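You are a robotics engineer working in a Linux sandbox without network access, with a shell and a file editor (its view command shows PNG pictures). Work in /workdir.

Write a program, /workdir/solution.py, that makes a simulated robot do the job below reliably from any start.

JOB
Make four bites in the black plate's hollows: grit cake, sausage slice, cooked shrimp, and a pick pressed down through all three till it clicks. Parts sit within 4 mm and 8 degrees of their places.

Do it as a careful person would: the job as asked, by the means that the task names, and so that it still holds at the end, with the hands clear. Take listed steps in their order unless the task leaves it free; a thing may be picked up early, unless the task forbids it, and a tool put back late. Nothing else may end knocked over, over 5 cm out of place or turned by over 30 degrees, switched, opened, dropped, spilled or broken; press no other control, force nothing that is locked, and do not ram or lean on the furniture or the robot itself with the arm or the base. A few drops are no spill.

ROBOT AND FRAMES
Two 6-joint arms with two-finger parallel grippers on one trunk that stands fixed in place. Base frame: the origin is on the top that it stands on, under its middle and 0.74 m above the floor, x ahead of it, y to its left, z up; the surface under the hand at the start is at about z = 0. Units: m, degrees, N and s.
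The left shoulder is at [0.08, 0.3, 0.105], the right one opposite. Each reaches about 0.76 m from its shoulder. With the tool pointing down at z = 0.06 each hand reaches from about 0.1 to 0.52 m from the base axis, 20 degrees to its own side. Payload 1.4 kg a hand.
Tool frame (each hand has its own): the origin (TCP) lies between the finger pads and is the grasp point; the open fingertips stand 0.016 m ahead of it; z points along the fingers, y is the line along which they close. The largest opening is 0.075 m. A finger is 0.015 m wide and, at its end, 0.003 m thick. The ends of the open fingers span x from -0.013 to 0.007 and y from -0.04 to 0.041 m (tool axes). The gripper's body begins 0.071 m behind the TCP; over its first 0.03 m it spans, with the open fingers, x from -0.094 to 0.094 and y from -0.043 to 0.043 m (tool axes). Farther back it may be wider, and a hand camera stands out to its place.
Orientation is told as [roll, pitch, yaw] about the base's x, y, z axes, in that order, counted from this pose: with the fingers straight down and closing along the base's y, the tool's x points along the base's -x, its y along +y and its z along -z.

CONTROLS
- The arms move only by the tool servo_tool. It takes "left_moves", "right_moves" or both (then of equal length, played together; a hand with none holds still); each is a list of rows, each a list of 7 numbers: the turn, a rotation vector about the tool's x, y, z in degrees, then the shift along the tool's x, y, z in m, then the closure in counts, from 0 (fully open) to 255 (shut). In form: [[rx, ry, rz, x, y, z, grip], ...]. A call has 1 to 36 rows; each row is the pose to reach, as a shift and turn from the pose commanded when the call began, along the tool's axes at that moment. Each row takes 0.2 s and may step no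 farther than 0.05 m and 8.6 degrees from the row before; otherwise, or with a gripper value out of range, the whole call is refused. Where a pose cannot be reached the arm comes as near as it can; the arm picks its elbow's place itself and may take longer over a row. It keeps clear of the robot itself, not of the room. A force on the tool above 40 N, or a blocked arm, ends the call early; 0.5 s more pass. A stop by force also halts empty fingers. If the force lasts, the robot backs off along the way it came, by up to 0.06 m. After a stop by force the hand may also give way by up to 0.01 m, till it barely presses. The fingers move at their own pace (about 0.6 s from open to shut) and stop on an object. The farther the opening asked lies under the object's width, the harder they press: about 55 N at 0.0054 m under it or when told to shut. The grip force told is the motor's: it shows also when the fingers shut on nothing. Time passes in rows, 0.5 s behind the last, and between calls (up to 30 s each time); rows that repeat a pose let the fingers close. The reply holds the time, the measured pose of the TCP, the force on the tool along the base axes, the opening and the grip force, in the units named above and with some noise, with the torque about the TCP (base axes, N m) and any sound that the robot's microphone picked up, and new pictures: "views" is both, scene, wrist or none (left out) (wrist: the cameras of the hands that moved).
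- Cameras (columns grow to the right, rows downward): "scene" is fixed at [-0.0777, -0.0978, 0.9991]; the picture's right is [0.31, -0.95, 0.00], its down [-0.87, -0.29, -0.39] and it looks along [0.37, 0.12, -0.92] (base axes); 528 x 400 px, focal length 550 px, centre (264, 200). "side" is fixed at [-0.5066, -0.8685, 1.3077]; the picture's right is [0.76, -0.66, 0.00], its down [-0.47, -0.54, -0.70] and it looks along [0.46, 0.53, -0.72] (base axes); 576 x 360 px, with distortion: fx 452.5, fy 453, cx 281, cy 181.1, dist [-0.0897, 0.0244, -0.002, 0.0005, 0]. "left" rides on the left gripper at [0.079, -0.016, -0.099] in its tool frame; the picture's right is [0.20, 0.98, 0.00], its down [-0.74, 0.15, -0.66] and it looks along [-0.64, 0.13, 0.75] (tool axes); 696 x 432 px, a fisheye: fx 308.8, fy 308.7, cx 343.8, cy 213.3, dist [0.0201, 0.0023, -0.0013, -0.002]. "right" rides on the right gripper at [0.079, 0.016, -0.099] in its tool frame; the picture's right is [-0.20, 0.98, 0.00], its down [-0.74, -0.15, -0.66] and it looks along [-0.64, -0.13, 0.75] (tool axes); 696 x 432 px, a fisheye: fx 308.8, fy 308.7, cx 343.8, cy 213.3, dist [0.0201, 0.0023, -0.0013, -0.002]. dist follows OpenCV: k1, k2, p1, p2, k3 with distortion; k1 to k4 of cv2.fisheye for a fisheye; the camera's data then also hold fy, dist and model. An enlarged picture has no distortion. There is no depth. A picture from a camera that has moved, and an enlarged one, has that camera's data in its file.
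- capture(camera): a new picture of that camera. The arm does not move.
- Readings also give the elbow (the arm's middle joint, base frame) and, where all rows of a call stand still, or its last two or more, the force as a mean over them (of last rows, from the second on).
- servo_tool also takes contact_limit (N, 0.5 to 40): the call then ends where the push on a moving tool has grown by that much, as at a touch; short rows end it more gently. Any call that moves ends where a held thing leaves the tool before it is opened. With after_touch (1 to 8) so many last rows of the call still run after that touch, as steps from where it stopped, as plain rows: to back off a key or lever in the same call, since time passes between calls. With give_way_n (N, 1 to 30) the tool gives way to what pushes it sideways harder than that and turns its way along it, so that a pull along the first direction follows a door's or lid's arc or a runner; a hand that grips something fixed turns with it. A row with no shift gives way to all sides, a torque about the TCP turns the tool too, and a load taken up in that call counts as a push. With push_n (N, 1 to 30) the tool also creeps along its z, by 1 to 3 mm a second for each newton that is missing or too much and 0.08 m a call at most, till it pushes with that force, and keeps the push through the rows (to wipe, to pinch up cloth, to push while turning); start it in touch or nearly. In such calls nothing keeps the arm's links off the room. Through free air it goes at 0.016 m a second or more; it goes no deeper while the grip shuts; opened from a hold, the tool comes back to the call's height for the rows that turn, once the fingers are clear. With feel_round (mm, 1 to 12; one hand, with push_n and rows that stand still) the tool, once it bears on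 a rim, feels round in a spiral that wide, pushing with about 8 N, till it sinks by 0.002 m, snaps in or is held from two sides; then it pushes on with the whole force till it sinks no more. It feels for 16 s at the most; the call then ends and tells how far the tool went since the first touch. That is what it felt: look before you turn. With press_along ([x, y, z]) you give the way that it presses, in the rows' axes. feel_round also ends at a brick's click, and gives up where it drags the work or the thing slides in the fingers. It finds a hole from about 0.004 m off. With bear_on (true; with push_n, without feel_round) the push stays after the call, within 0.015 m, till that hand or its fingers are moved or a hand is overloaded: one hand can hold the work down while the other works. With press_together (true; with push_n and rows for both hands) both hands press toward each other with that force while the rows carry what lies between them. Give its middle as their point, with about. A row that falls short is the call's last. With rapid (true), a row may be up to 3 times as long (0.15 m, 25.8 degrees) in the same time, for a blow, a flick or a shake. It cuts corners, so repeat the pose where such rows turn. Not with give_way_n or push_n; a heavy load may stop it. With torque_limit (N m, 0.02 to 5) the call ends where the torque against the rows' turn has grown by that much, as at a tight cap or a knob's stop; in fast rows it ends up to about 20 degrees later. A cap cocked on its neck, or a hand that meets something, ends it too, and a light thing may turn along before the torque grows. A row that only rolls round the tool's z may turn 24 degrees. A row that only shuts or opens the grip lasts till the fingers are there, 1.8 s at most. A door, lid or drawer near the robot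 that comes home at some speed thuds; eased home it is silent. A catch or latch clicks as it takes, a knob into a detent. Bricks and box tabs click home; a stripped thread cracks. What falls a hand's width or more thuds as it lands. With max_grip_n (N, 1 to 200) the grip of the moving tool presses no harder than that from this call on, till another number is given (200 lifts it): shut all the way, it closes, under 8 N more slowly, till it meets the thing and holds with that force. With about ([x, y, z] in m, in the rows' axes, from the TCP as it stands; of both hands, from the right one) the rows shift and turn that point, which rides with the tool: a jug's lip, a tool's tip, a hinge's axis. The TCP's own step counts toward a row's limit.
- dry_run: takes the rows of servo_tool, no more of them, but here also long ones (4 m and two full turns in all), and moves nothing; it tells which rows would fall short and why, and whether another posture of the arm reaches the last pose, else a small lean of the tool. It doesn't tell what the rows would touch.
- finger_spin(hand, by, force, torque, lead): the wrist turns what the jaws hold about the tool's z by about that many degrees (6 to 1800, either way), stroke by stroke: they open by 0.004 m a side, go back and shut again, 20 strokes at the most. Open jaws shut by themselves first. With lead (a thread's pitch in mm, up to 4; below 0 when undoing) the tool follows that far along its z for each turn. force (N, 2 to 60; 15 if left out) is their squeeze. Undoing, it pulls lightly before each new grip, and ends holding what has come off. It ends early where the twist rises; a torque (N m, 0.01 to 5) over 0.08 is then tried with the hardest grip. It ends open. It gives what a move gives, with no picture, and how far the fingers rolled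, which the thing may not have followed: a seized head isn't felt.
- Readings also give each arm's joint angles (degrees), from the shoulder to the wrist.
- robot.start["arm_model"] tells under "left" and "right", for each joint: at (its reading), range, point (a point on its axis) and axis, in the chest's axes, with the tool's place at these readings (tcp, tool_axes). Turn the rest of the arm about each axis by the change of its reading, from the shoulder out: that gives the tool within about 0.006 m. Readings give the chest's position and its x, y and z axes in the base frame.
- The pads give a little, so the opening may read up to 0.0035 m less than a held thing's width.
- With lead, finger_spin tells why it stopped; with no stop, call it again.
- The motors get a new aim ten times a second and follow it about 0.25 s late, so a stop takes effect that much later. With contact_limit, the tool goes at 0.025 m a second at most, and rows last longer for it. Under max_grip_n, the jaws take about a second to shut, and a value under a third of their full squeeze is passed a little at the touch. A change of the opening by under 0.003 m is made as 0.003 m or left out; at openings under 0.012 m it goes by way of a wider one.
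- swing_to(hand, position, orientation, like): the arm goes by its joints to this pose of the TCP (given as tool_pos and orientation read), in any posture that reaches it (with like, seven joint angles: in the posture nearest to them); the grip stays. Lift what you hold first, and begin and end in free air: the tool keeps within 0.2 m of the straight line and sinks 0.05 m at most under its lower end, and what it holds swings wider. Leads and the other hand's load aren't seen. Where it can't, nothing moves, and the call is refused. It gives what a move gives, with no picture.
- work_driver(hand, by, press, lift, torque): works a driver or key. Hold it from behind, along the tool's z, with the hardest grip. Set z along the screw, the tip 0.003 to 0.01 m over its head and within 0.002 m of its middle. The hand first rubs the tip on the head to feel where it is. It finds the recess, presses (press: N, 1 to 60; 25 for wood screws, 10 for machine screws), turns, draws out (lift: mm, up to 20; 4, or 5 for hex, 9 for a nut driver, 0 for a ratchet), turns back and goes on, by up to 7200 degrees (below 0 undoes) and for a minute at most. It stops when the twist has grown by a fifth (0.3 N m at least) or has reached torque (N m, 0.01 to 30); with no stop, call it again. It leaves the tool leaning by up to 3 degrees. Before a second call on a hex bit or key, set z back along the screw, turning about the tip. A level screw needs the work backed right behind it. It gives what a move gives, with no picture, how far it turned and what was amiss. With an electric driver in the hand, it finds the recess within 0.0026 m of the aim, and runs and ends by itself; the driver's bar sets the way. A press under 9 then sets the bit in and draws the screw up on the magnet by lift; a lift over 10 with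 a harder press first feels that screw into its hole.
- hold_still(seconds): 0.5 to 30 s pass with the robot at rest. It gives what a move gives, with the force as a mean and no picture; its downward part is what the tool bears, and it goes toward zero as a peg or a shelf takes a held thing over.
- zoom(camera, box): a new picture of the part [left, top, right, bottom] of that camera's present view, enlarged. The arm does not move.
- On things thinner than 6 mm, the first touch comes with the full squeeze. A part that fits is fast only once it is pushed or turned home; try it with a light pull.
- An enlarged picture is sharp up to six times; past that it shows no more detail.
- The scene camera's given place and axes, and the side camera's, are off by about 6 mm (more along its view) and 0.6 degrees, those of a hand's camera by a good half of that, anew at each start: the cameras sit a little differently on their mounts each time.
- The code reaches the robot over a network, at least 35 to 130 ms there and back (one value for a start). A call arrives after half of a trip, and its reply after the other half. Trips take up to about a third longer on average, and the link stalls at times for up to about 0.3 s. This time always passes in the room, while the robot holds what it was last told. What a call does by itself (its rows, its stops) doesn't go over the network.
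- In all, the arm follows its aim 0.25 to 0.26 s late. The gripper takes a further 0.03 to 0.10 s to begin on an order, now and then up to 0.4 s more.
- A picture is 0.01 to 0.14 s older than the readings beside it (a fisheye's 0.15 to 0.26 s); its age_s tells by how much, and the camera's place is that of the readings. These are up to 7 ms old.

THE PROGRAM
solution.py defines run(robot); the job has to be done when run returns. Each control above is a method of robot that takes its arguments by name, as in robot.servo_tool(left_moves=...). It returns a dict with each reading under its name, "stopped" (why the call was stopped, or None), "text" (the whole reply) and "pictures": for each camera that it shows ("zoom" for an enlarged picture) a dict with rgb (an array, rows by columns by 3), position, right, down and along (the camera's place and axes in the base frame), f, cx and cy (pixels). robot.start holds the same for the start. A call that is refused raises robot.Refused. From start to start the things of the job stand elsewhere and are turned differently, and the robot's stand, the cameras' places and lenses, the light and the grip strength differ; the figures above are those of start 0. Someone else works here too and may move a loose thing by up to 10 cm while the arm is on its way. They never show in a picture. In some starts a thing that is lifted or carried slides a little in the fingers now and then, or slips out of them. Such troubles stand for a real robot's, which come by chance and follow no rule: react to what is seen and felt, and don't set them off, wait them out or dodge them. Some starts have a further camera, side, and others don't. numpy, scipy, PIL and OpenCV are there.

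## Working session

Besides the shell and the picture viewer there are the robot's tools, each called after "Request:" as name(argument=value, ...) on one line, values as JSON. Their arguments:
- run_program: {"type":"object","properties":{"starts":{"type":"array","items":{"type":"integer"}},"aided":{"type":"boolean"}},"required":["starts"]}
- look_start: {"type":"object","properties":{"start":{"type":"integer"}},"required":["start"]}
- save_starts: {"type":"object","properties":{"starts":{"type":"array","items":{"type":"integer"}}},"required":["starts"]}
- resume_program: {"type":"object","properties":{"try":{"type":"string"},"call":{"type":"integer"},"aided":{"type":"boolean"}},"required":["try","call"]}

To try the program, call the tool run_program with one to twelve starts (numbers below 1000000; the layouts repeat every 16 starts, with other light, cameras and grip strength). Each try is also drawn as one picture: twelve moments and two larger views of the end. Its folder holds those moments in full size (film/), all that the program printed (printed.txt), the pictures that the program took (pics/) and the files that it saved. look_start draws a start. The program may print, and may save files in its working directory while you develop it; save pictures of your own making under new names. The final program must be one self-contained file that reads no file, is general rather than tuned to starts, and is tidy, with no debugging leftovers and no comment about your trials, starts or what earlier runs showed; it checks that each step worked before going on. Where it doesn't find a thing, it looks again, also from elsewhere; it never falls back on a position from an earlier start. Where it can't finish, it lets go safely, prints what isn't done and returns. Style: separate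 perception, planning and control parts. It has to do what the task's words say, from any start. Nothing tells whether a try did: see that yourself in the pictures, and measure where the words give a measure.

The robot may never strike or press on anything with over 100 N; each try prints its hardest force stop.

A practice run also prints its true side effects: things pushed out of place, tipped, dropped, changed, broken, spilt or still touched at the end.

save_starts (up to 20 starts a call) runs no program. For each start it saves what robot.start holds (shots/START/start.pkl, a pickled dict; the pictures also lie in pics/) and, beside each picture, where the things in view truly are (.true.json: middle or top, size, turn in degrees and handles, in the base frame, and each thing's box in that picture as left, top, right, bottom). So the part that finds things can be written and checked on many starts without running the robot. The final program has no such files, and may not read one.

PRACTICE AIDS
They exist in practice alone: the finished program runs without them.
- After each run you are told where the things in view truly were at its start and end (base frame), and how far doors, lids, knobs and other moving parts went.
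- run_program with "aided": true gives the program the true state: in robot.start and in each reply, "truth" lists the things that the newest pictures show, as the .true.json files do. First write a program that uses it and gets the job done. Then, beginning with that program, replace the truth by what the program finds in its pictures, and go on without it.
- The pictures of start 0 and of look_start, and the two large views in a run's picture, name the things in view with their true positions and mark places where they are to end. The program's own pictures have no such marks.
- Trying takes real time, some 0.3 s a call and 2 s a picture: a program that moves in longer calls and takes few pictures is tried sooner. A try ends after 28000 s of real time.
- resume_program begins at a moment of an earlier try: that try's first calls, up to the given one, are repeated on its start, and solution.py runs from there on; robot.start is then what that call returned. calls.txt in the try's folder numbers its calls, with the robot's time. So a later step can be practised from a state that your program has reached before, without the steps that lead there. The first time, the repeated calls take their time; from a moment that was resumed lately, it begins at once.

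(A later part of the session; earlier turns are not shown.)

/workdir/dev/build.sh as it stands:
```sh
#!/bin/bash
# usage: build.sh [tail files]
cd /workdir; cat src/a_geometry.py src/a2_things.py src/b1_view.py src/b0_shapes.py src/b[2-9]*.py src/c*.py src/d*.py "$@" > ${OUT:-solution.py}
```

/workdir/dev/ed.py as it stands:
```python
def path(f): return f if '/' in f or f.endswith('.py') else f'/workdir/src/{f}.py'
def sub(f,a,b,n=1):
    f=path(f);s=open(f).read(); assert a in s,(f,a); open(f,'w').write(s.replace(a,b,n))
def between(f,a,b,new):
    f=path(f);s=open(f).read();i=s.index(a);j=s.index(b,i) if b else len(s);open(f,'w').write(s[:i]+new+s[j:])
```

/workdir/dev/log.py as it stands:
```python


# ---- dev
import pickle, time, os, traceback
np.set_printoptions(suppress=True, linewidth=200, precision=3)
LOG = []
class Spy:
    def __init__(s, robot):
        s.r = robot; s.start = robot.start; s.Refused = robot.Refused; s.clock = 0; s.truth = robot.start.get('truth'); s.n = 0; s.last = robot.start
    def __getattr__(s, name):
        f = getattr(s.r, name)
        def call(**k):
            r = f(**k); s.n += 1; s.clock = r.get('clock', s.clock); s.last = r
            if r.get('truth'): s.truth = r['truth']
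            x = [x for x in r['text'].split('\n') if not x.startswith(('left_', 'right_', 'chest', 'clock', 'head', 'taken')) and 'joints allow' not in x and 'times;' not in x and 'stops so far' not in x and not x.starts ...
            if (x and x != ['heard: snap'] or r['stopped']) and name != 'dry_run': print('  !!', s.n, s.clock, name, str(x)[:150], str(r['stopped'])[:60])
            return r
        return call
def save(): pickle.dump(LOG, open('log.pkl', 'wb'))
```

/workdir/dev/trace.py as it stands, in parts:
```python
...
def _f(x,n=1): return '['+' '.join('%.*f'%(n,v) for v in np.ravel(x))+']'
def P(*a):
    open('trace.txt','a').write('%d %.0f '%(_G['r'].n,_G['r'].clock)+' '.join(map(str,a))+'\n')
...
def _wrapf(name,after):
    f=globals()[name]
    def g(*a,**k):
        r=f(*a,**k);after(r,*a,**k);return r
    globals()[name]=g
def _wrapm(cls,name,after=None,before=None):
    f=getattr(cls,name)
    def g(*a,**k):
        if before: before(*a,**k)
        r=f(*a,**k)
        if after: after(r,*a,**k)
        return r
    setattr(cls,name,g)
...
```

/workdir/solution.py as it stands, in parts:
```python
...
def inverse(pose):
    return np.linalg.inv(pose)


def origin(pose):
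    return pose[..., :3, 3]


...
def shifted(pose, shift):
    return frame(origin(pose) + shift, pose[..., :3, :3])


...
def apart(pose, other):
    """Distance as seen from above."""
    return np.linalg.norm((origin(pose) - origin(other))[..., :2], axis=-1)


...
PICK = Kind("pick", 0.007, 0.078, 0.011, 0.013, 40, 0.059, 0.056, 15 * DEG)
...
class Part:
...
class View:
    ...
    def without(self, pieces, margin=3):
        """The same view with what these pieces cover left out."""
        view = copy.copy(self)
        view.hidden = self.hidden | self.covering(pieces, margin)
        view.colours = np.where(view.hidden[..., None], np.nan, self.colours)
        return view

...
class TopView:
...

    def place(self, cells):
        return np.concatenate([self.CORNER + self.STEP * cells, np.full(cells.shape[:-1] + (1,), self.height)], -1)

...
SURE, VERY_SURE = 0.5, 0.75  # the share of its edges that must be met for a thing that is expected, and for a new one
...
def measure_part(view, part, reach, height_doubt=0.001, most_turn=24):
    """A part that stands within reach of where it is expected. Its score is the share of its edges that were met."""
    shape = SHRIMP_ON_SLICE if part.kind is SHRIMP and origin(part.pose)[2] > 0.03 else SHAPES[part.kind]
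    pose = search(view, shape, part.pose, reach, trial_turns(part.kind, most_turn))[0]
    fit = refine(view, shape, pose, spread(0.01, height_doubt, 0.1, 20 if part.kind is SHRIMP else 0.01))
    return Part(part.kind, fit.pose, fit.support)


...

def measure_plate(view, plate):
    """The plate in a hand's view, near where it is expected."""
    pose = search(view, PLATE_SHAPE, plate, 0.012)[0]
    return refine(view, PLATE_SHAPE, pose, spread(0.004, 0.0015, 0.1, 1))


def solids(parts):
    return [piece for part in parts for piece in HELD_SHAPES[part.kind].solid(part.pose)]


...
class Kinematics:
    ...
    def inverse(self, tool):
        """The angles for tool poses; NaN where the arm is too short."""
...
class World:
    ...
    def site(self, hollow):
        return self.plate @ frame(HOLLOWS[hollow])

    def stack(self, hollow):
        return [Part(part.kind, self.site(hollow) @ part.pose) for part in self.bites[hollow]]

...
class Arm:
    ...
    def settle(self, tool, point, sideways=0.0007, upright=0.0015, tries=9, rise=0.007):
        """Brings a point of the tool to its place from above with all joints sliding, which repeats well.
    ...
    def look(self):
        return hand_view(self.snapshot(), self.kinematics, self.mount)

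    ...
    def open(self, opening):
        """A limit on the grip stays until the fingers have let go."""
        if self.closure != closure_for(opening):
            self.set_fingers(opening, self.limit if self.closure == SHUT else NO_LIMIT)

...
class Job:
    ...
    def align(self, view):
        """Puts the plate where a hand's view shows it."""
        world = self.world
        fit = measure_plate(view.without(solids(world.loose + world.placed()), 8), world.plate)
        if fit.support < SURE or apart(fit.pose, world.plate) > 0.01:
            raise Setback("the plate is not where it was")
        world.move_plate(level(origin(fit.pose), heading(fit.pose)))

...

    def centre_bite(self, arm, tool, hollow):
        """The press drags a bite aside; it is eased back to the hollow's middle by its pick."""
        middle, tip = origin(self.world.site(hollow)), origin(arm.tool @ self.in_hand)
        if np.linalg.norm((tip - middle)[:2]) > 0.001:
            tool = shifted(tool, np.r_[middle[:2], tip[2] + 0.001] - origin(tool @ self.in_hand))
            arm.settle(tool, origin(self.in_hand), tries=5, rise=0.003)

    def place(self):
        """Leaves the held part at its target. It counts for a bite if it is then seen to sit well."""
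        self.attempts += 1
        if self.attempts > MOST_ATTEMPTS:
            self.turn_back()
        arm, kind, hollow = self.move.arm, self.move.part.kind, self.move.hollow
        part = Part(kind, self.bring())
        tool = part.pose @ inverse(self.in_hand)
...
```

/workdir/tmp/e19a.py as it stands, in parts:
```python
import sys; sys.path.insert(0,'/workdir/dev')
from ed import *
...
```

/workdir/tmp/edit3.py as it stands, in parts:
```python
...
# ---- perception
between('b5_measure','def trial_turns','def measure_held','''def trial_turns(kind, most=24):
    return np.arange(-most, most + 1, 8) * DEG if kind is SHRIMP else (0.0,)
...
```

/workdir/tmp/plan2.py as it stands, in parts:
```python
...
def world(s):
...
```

```bash
cd /workdir && cat src/b0_shapes.py src/b3_fit.py src/b4_calibrate.py
```

```text
class Shape:
    """A thing as convex pieces, each given by points, and the rims of its dark holes.

    colour weighs redness, yellowness and lightness so that the thing, or each piece, stands out by about 1.
    Only the part of the outline within the span of heights is looked for.
    """

    def __init__(self, pieces, colour, step, rims=(), span=(-1, 1)):
        self.pieces, self.step, self.rims, self.span = pieces, step, rims, span
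        self.colours = np.broadcast_to(colour, (len(pieces), 3))

    def edges(self, view, pose):
        """Points on its edges in its own frame, the outward normals in the picture and the colour inside."""
        eye = origin(inverse(pose) @ view.pose)
        ahead = np.vstack(self.pieces).mean(0) - eye
        aside = np.cross(ahead, np.eye(3)[abs(ahead).argmin()])
        axes = np.array([aside, np.cross(ahead, aside), ahead])

        def flat(points):
            local = (points - eye) @ unit(axes).T
            return local[:, :2] / local[:, 2:]

        hulls = [piece[cv2.convexHull(np.float32(flat(piece) * 1e3), returnPoints=False)[:, 0]]
                 for piece in self.pieces]
        walks = [self.walk(hull) for hull in hulls]
        points, tangents = np.concatenate(walks, axis=1)
        colours = np.repeat(self.colours, [len(walk[0]) for walk in walks], axis=0)
        free, spots = (points[:, 2] > self.span[0]) & (points[:, 2] < self.span[1]), flat(points)
        for hull in map(flat, hulls):
            sides, offsets = np.roll(hull, -1, 0) - hull, spots[:, None] - hull
            depth = (sides[:, 0] * offsets[..., 1] - sides[:, 1] * offsets[..., 0]) / np.linalg.norm(sides, axis=1)
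            free &= depth.min(1) < 1e-5
        points, tangents, colours = points[free], tangents[free], colours[free]
        for rim, least, most in self.rims:
            outward = unit(rim - rim.mean(0))
            facing = np.sum(outward * unit(eye - rim), axis=1)
            shown = (facing > least) & (facing < most)
            points, tangents = np.vstack([points, rim[shown]]), np.vstack([tangents, np.cross(outward[shown], UP)])
        along = view.project(apply(pose, points + 1e-4 * tangents)) - view.project(apply(pose, points))
        normals = unit(along[:, ::-1] * [1, -1])
        return points, normals, np.vstack([colours, np.tile(DARK, (len(points) - len(colours), 1))])

    def walk(self, corners):
        """Evenly spaced points round a closed line, and its direction at each."""
        sides = np.roll(corners, -1, 0) - corners
        lengths = np.linalg.norm(sides, axis=1)
        marks = np.arange(self.step / 2, lengths.sum(), self.step)
        side = np.searchsorted(np.cumsum(lengths), marks)
        tangents = sides[side] / lengths[side, None]
        return corners[side] + (marks - np.cumsum(lengths)[side] + lengths[side])[:, None] * tangents, tangents

    def squashed(self, direction, share):
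        """The same, only that share as wide in one direction."""
        shape = copy.copy(self)
        shape.pieces = [piece - (1 - share) * np.outer((piece - SHRIMP_MIDDLE) @ direction, direction)
                        for piece in self.pieces]
        return shape

    def solid(self, pose):
        return [apply(pose, piece) for piece in self.pieces]


def lathe(profile):
    """Points on a round body, from pairs of radius and height."""
    return np.vstack([ring(*pair) for pair in profile])


def ball(x, y, z, radius):
    latitudes = np.linspace(-70, 70, 8) * DEG
    return lathe(zip(radius * np.cos(latitudes), radius * np.sin(latitudes)))[::3] + [x, y, z]


def plate_body():
    half = PLATE_SIZE[:2] / 2 - PLATE_CORNER
    body = lathe([(PLATE_CORNER, 0), (PLATE_CORNER, 0.011), (PLATE_CORNER - 0.001, PLATE_SIZE[2])])
    return np.vstack([body + [x * half[0], y * half[1], 0] for x in (-1, 1) for y in (-1, 1)])


def fingers(opening):
    """Both fingers in the tool's frame."""
    finger = FINGER + [0, opening / 2, 0]
    return Shape([piece * [1, side, 1] for piece in (finger[:7], finger[4:]) for side in (-1, 1)], DARK, 0.001)


DARK = np.array([0, 0, -4.0])
FINGER = 1e-3 * np.array([
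    [5.4, 0, 15.8], [5.6, 2.8, 16.6], [-5.1, 0, 15.9], [-17.8, 0, 1.8],
    [5.9, 7.7, -11.4], [5.5, 0.8, -10.9], [-29.5, 0.9, -10.4],
    [6.2, 22.3, -46.9], [3, 26.7, -53.2], [-52.8, 1.8, -46.8], [5.6, 3.7, -55.9], [-25.5, 29, -66]])
# A shrimp is a row of balls (x, y, z, radius) round its curl, which opens towards x, and a flat tail fan.
SHRIMP_BALLS = 1e-3 * np.array([
    [10.3, 10.0, 7.4, 7.3], [4.9, 13.0, 7.2, 8.2], [-1.0, 13.5, 7.0, 8.6], [-6.2, 11.8, 6.8, 8.9],
    [-10.4, 8.7, 6.6, 8.3], [-12.9, 4.3, 6.4, 7.7], [-13.8, -0.6, 6.1, 7.1], [-12.8, -5.6, 5.5, 6.4],
    [-9.9, -9.8, 5.0, 5.7], [-5.5, -12.8, 4.5, 5.0], [-0.2, -13.9, 3.9, 4.2], [5.4, -12.7, 3.4, 3.4]])
SHRIMP_FAN = 1e-3 * np.array([
    [7.4, -17.9, 2.2], [9.2, -9.4, 2.1], [20.6, -9.3, 2.1], [21, -15.6, 2.7], [18.8, -19.9, 2.8], [13.6, -25, 2]])

CARD_SHAPE = Shape([np.array([[up * np.sin(CARD_LEAN), side * CARD_WIDTH / 2, up * np.cos(CARD_LEAN)]
                              for up in (0, CARD_LENGTH) for side in (-1, 1)])], (-2, -4, 1), 0.005)
PLATE_OUTLINE = Shape([plate_body()], (-3, -3, 0), 0.004)
PLATE_SHAPE = Shape([plate_body()], (-3, -3, 0), 0.003, [
    rim for hollow in HOLLOWS
    for rim in ((ring(0.0295, 0.012) + hollow, -0.15, 1), (ring(0.0279, 0.0107) + hollow, -1, -0.3))], (0.01, 1))
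SHAPES = {
    CAKE: Shape([lathe([(0.025, 0), (0.0262, 0.003), (0.0262, 0.017), (0.025, 0.020)])], (-1, 4, 0), 0.0015,
                [(ring(HOLE_RADIUS, CAKE.height), -1, 1)]),
    SAUSAGE: Shape([lathe([(0.021, 0.0088), (0.0205, 0.010)])], (3, 0, 0), 0.0015,
                   [(ring(HOLE_RADIUS, SAUSAGE.height), -1, 1)]),
    SHRIMP: Shape([np.vstack([ball(*first), ball(*second)]) for first, second in zip(SHRIMP_BALLS, SHRIMP_BALLS[1:])]
                  + [SHRIMP_FAN], (3, 2, 0), 0.0015),
    PICK: Shape([lathe([(0.004, 0.060), (0.007, 0.064), (0.007, 0.074), (0.004, 0.078)])], (2, 0, 0), 0.001),
}
SHRIMP_ON_SLICE = Shape(SHAPES[SHRIMP].pieces, (2, 0, 2), 0.0015)
PICK_SHAFT = lathe([(0.0004, 0), (0.002, 0.009), (0.002, 0.061)])
# The grip squashes the outline of a cake or slice, so only its hole counts while it is held.
HELD_SHAPES = {
    **{kind: Shape(SHAPES[kind].pieces, DARK, 0.01, SHAPES[kind].rims, span=(0, 0)) for kind in (CAKE, SAUSAGE)},
    SHRIMP: SHAPES[SHRIMP],
    PICK: Shape([*SHAPES[PICK].pieces, PICK_SHAFT], [(2, 0, 0), (-1, 2.5, 0)], 0.001, span=(-1, 0.067)),
}


# A measured pose, how uncertain it is, and the share of the thing's edges that were met.
Fit = namedtuple("Fit", "pose covariance support")


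def find_edges(view, pixels, normals, colours, reach):
    """How far out along each normal the thing's colour ends, and how plainly."""
    smooth = np.clip(reach / 8, 1.0, 2.0)
    offsets = np.arange(-reach - 2.5 * smooth, reach + 2.5 * smooth, 0.5)
    spots = pixels[:, None] + offsets[:, None] * normals[:, None]
    profiles = np.sum(sample(view.colours, spots) * colours[:, None], -1)
    steps = -gaussian_filter1d(profiles, 2 * smooth, order=1, truncate=2.5) * 6 * smooth
    nearness = np.clip(1 - (offsets / (reach + 1)) ** 2 / 2, 0, 1) * (abs(offsets) <= reach)
    best = np.argmax(np.nan_to_num(steps) * nearness, axis=1)
    each = np.arange(len(best))
    sharp = np.linalg.norm(gaussian_filter1d(sample(view.rgb, spots), 1.6, axis=1, order=1, truncate=2.5), axis=-1)
    close_by = abs(offsets - offsets[best, None]) <= 1.5
    peak = np.argmax(np.nan_to_num(sharp) * close_by, axis=1).clip(1, len(offsets) - 2)
    before, top, after = (sharp[each, peak + index] for index in (-1, 0, 1))
    between = np.clip(0.25 * (after - before) / np.maximum(2 * top - before - after, 1e-6), -0.25, 0.25)
    return offsets[peak] + between, np.nan_to_num(steps[each, best] + 0 * between)


def search(view, shape, pose, reach, turns=(0.0,)):
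    """The pose, shifted within its level plane and turned, at which the shape's edges match best; and the match."""
    step = max(reach / 16, 0.001)
    marks = np.arange(-reach, reach + step / 2, step)
    shifts = np.array([(x, y, 0) for x in marks for y in marks if np.hypot(x, y) <= reach + step / 2])
    gap = max(0.7 * step * view.scale(origin(pose)), 2.0)
    best = -np.inf, pose
    for angle in turns:
        turned = nudged(pose, np.r_[0, 0, 0, angle * UP])
        points, normals, colours = (values[::2] for values in shape.edges(view, turned))
        pixels = view.project(apply(turned, points) + shifts[:, None])
        inner, outer = sample(view.colours, pixels - gap * normals), sample(view.colours, pixels + gap * normals)
        steps = np.sum((inner - outer) * colours, -1)
        matches = np.nansum(np.tanh(1.5 * steps), axis=1) / (np.isfinite(steps).sum(1) + 0.25 * len(points))
        if matches.max() > best[0]:
            best = matches.max(), shifted(turned, shifts[matches.argmax()])
    return best[1], best[0]


def refine(view, shape, pose, doubt, reaches=(10, 6, 4, 3, 3), expected=None):
    """Fits the shape's edges to the picture's; doubt is the covariance of the expected pose."""
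    expected, known = pose if expected is None else expected, np.linalg.inv(doubt)
    for reach in reaches:
        points, normals, colours = shape.edges(view, pose)
        pixels = view.project(apply(pose, points))
        offsets, strengths = find_edges(view, pixels, normals, colours, reach)
        met = strengths > 0.25
        moved = view.project(apply(nudged(pose, 1e-5 * np.eye(6)), points))
        motion = np.sum((moved - pixels) * normals, -1).T[met] / 1e-5
        noise, step = max(reach / 4, 1.0), np.zeros(6)
        for scale in (4, 2, 1, 1, 1):
            trust = 1 / (1 + ((offsets[met] - motion @ step) / (scale * noise)) ** 2) / (2 * noise) ** 2
            information = motion.T @ (motion * trust[:, None]) + known
            step = np.linalg.solve(information, motion.T @ (trust * offsets[met]) + known @ difference(expected, pose))
        pose = nudged(pose, step)
    in_view = np.isfinite(sample(view.colours, pixels[:, None] + [[-5], [5]] * normals[:, None])).all((1, 2))
    agreeing = np.sum(in_view[met] & (abs(offsets[met] - motion @ step) < 2.5))
    return Fit(pose, np.linalg.inv(information), agreeing / (in_view.sum() + min(0.1 * len(points), 12)))


def best_fit(fits):
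    return max(fits, key=lambda fit: fit.support)


def spread(sideways, upright, tilt_by, turn_by):
    """A pose's covariance, from lengths and degrees."""
    return np.diag([sideways, sideways, upright, tilt_by * DEG, tilt_by * DEG, turn_by * DEG]) ** 2


# What is usual for an arm's errors and how far they stray: joint offsets, its foot's shift and tilt, its camera's turn.
USUAL_ERRORS = np.r_[np.array([0, 0.1, 0.4, 0, 0, 0]) * DEG, 0, 0, -0.001, 0, -DEG, 0, np.zeros(3)]
ERROR_SPREAD = np.r_[np.array([0.4, 0.35, 0.35, 2.5, 1.5, 3]) * DEG, 0.012, 0.003, 0.002, 0.15 * DEG, 0.35 * DEG, 1e-4,
                     np.full(3, 0.3 * DEG)]

Snapshot = namedtuple("Snapshot", "picture angles opening")


def hand_view(snapshot, kinematics, mount):
    """A hand camera's picture from where it truly was taken, less the fingers."""
    tool = kinematics.tool(snapshot.angles)
    return View(snapshot.picture, tool @ mount, on_hand=True).without(fingers(snapshot.opening).solid(tool), 4)


def find_mount(snapshots, mount):
    """The camera's pose in the tool's frame, from the open fingers as they stand out in all the pictures."""
    brightest = np.percentile([snapshot.picture["rgb"] for snapshot in snapshots], 85, axis=0)
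    view, shape = View({**snapshots[0].picture, "rgb": brightest}, mount, on_hand=True), fingers(snapshots[0].opening)
    starts = [search(view, shape, frame(depth * mount[:3, 2]), 0.012)[0] for depth in np.linspace(-0.018, 0.018, 7)]
    doubt = spread(0.006, 0.006, 0.3, 0.3)
    fit = best_fit(refine(view, shape, start, doubt, (20, 12, 8, 6, 4, 3, 3), np.eye(4)) for start in starts)
    return inverse(fit.pose) @ mount, fit.support


def calibrate(snapshots, kinematics, mount, plate, leeway):
    """Sets the arm's errors so that all its views agree on the plate, which lies within leeway of the given pose.

    Returns the camera's mount, the plate's pose and each view's misfit.
    """
    angles = np.array([snapshot.angles for snapshot in snapshots])
    usual, spreads = np.r_[USUAL_ERRORS, 0, 0, 0], np.r_[ERROR_SPREAD, leeway, leeway, leeway / 0.2]

    def model(errors):
        kinematics.set_errors(errors[:6], errors[6:12])
        return frame(axes=turn(errors[12:15])) @ mount, nudged(plate, np.r_[errors[15:17], 0, 0, 0, errors[17]])

    def misfits(errors):
        camera, pose = model(errors)
        return np.einsum("nij,nj->ni", weights, difference(kinematics.tool(angles) @ camera @ sightings, pose))

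    errors = usual
    for slack in (6, 2, 1):
        camera, pose = model(errors)
        views = [hand_view(snapshot, kinematics, camera) for snapshot in snapshots]
        if slack > 2:
            fits = [refine(view, PLATE_OUTLINE, search(view, PLATE_OUTLINE, pose, 0.05, np.arange(-6, 7, 3) * DEG)[0],
                           spread(0.02, 0.02, 3, 3), (40, 30, 20, 12, 8), pose) for view in views]
        else:
            fits = [refine(view, PLATE_SHAPE, pose, spread(0.004, 0.004, 1, 1), (8 * slack, 8, 5, 3, 3))
                    for view in views]
        sightings = np.array([inverse(view.pose) @ fit.pose for view, fit in zip(views, fits)])
        scatter = slack ** 2 * spread(0.0004, 0.0004, 0.12, 0.1)
        weights = np.array([np.linalg.cholesky(np.linalg.inv(fit.covariance + scatter)).T for fit in fits])
        errors = least_squares(lambda errors: np.r_[misfits(errors).ravel(), (errors - usual) / spreads], errors,
                               x_scale=spreads, loss="soft_l1", f_scale=2).x
    misfit = np.linalg.norm(misfits(errors), axis=1)
    return *model(errors), np.where([fit.support > 0.5 for fit in fits], misfit, np.inf)
```

```bash
cd /workdir && cat > tmp/e19b.py <<'EOF'
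import sys; sys.path.insert(0,'/workdir/dev')
from ed import *
sub('b5_measure','''def measure_plate(view, plate):''','''def measure_bite(view, bite):
    """Those of a finished bite's cake and shrimp that show."""
    seen = [measure_part(view.without(solids(bite[layer + 1:]), 5), bite[layer], 0.006) for layer in (0, 2)]
    return [part for part in seen if part.score > SURE]


def measure_plate(view, plate):''')
between('d2_job','    def centre_bite(','    def place(','''    def centre_bite(self, arm, tool, hollow):
        """The press drags a bite aside; it is eased back by its pick until it is seen in the hollow's middle."""
        height = origin(arm.tool @ self.in_hand)[2] + 0.001
        for _ in range(3):
            view, pick = arm.look(), Part(PICK, arm.tool @ self.in_hand)
            self.align(view)
            seen = measure_bite(view, self.world.stack(hollow)) or [pick]
            miss = np.mean([origin(self.world.site(hollow)) - origin(part.pose) for part in seen], axis=0)
            if np.linalg.norm(miss[:2]) < 0.001:
                break
            tool = shifted(tool, np.r_[(origin(pick.pose) + miss)[:2], height] - origin(tool @ self.in_hand))
            arm.settle(tool, origin(self.in_hand), tries=5, rise=0.003)

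''')
EOF
python tmp/e19b.py
cat > dev/trace2.py <<'EOF'
def _mb(r,view,bite):
    W=_G['job'].world;h=int(np.argmin([apart(W.site(i),bite[0].pose) for i in range(4)]));j=_G['job'];a=j.busy
    P('  BITE',_G.get('phase','hold'),h,' '.join(p.kind.name[:4]+_f(origin(inverse(W.site(h))@p.pose)*1e3) for p in r),'tip'+_f(origin(inverse(W.site(h))@a.tool@j.in_hand)*1e3))
_wrapf('measure_bite',_mb)
def _pl0(j): _G['was']=j.move
def _pl1(r,j):
    m=_G['was']
    if m.part.kind is PICK and m.hollow is not None and len(j.world.bites[m.hollow])==4:
        v=m.arm.look();_G['phase']='free'
        try: j.align(v);measure_bite(v,j.world.stack(m.hollow))
        except Setback: pass
        _G['phase']='hold'
_wrapm(Job,'place',_pl1,_pl0)
EOF
dev/build.sh dev/log.py dev/trace.py dev/trace2.py && python -c "import ast;ast.parse(open('solution.py').read())"
```

```text
(no output)
```

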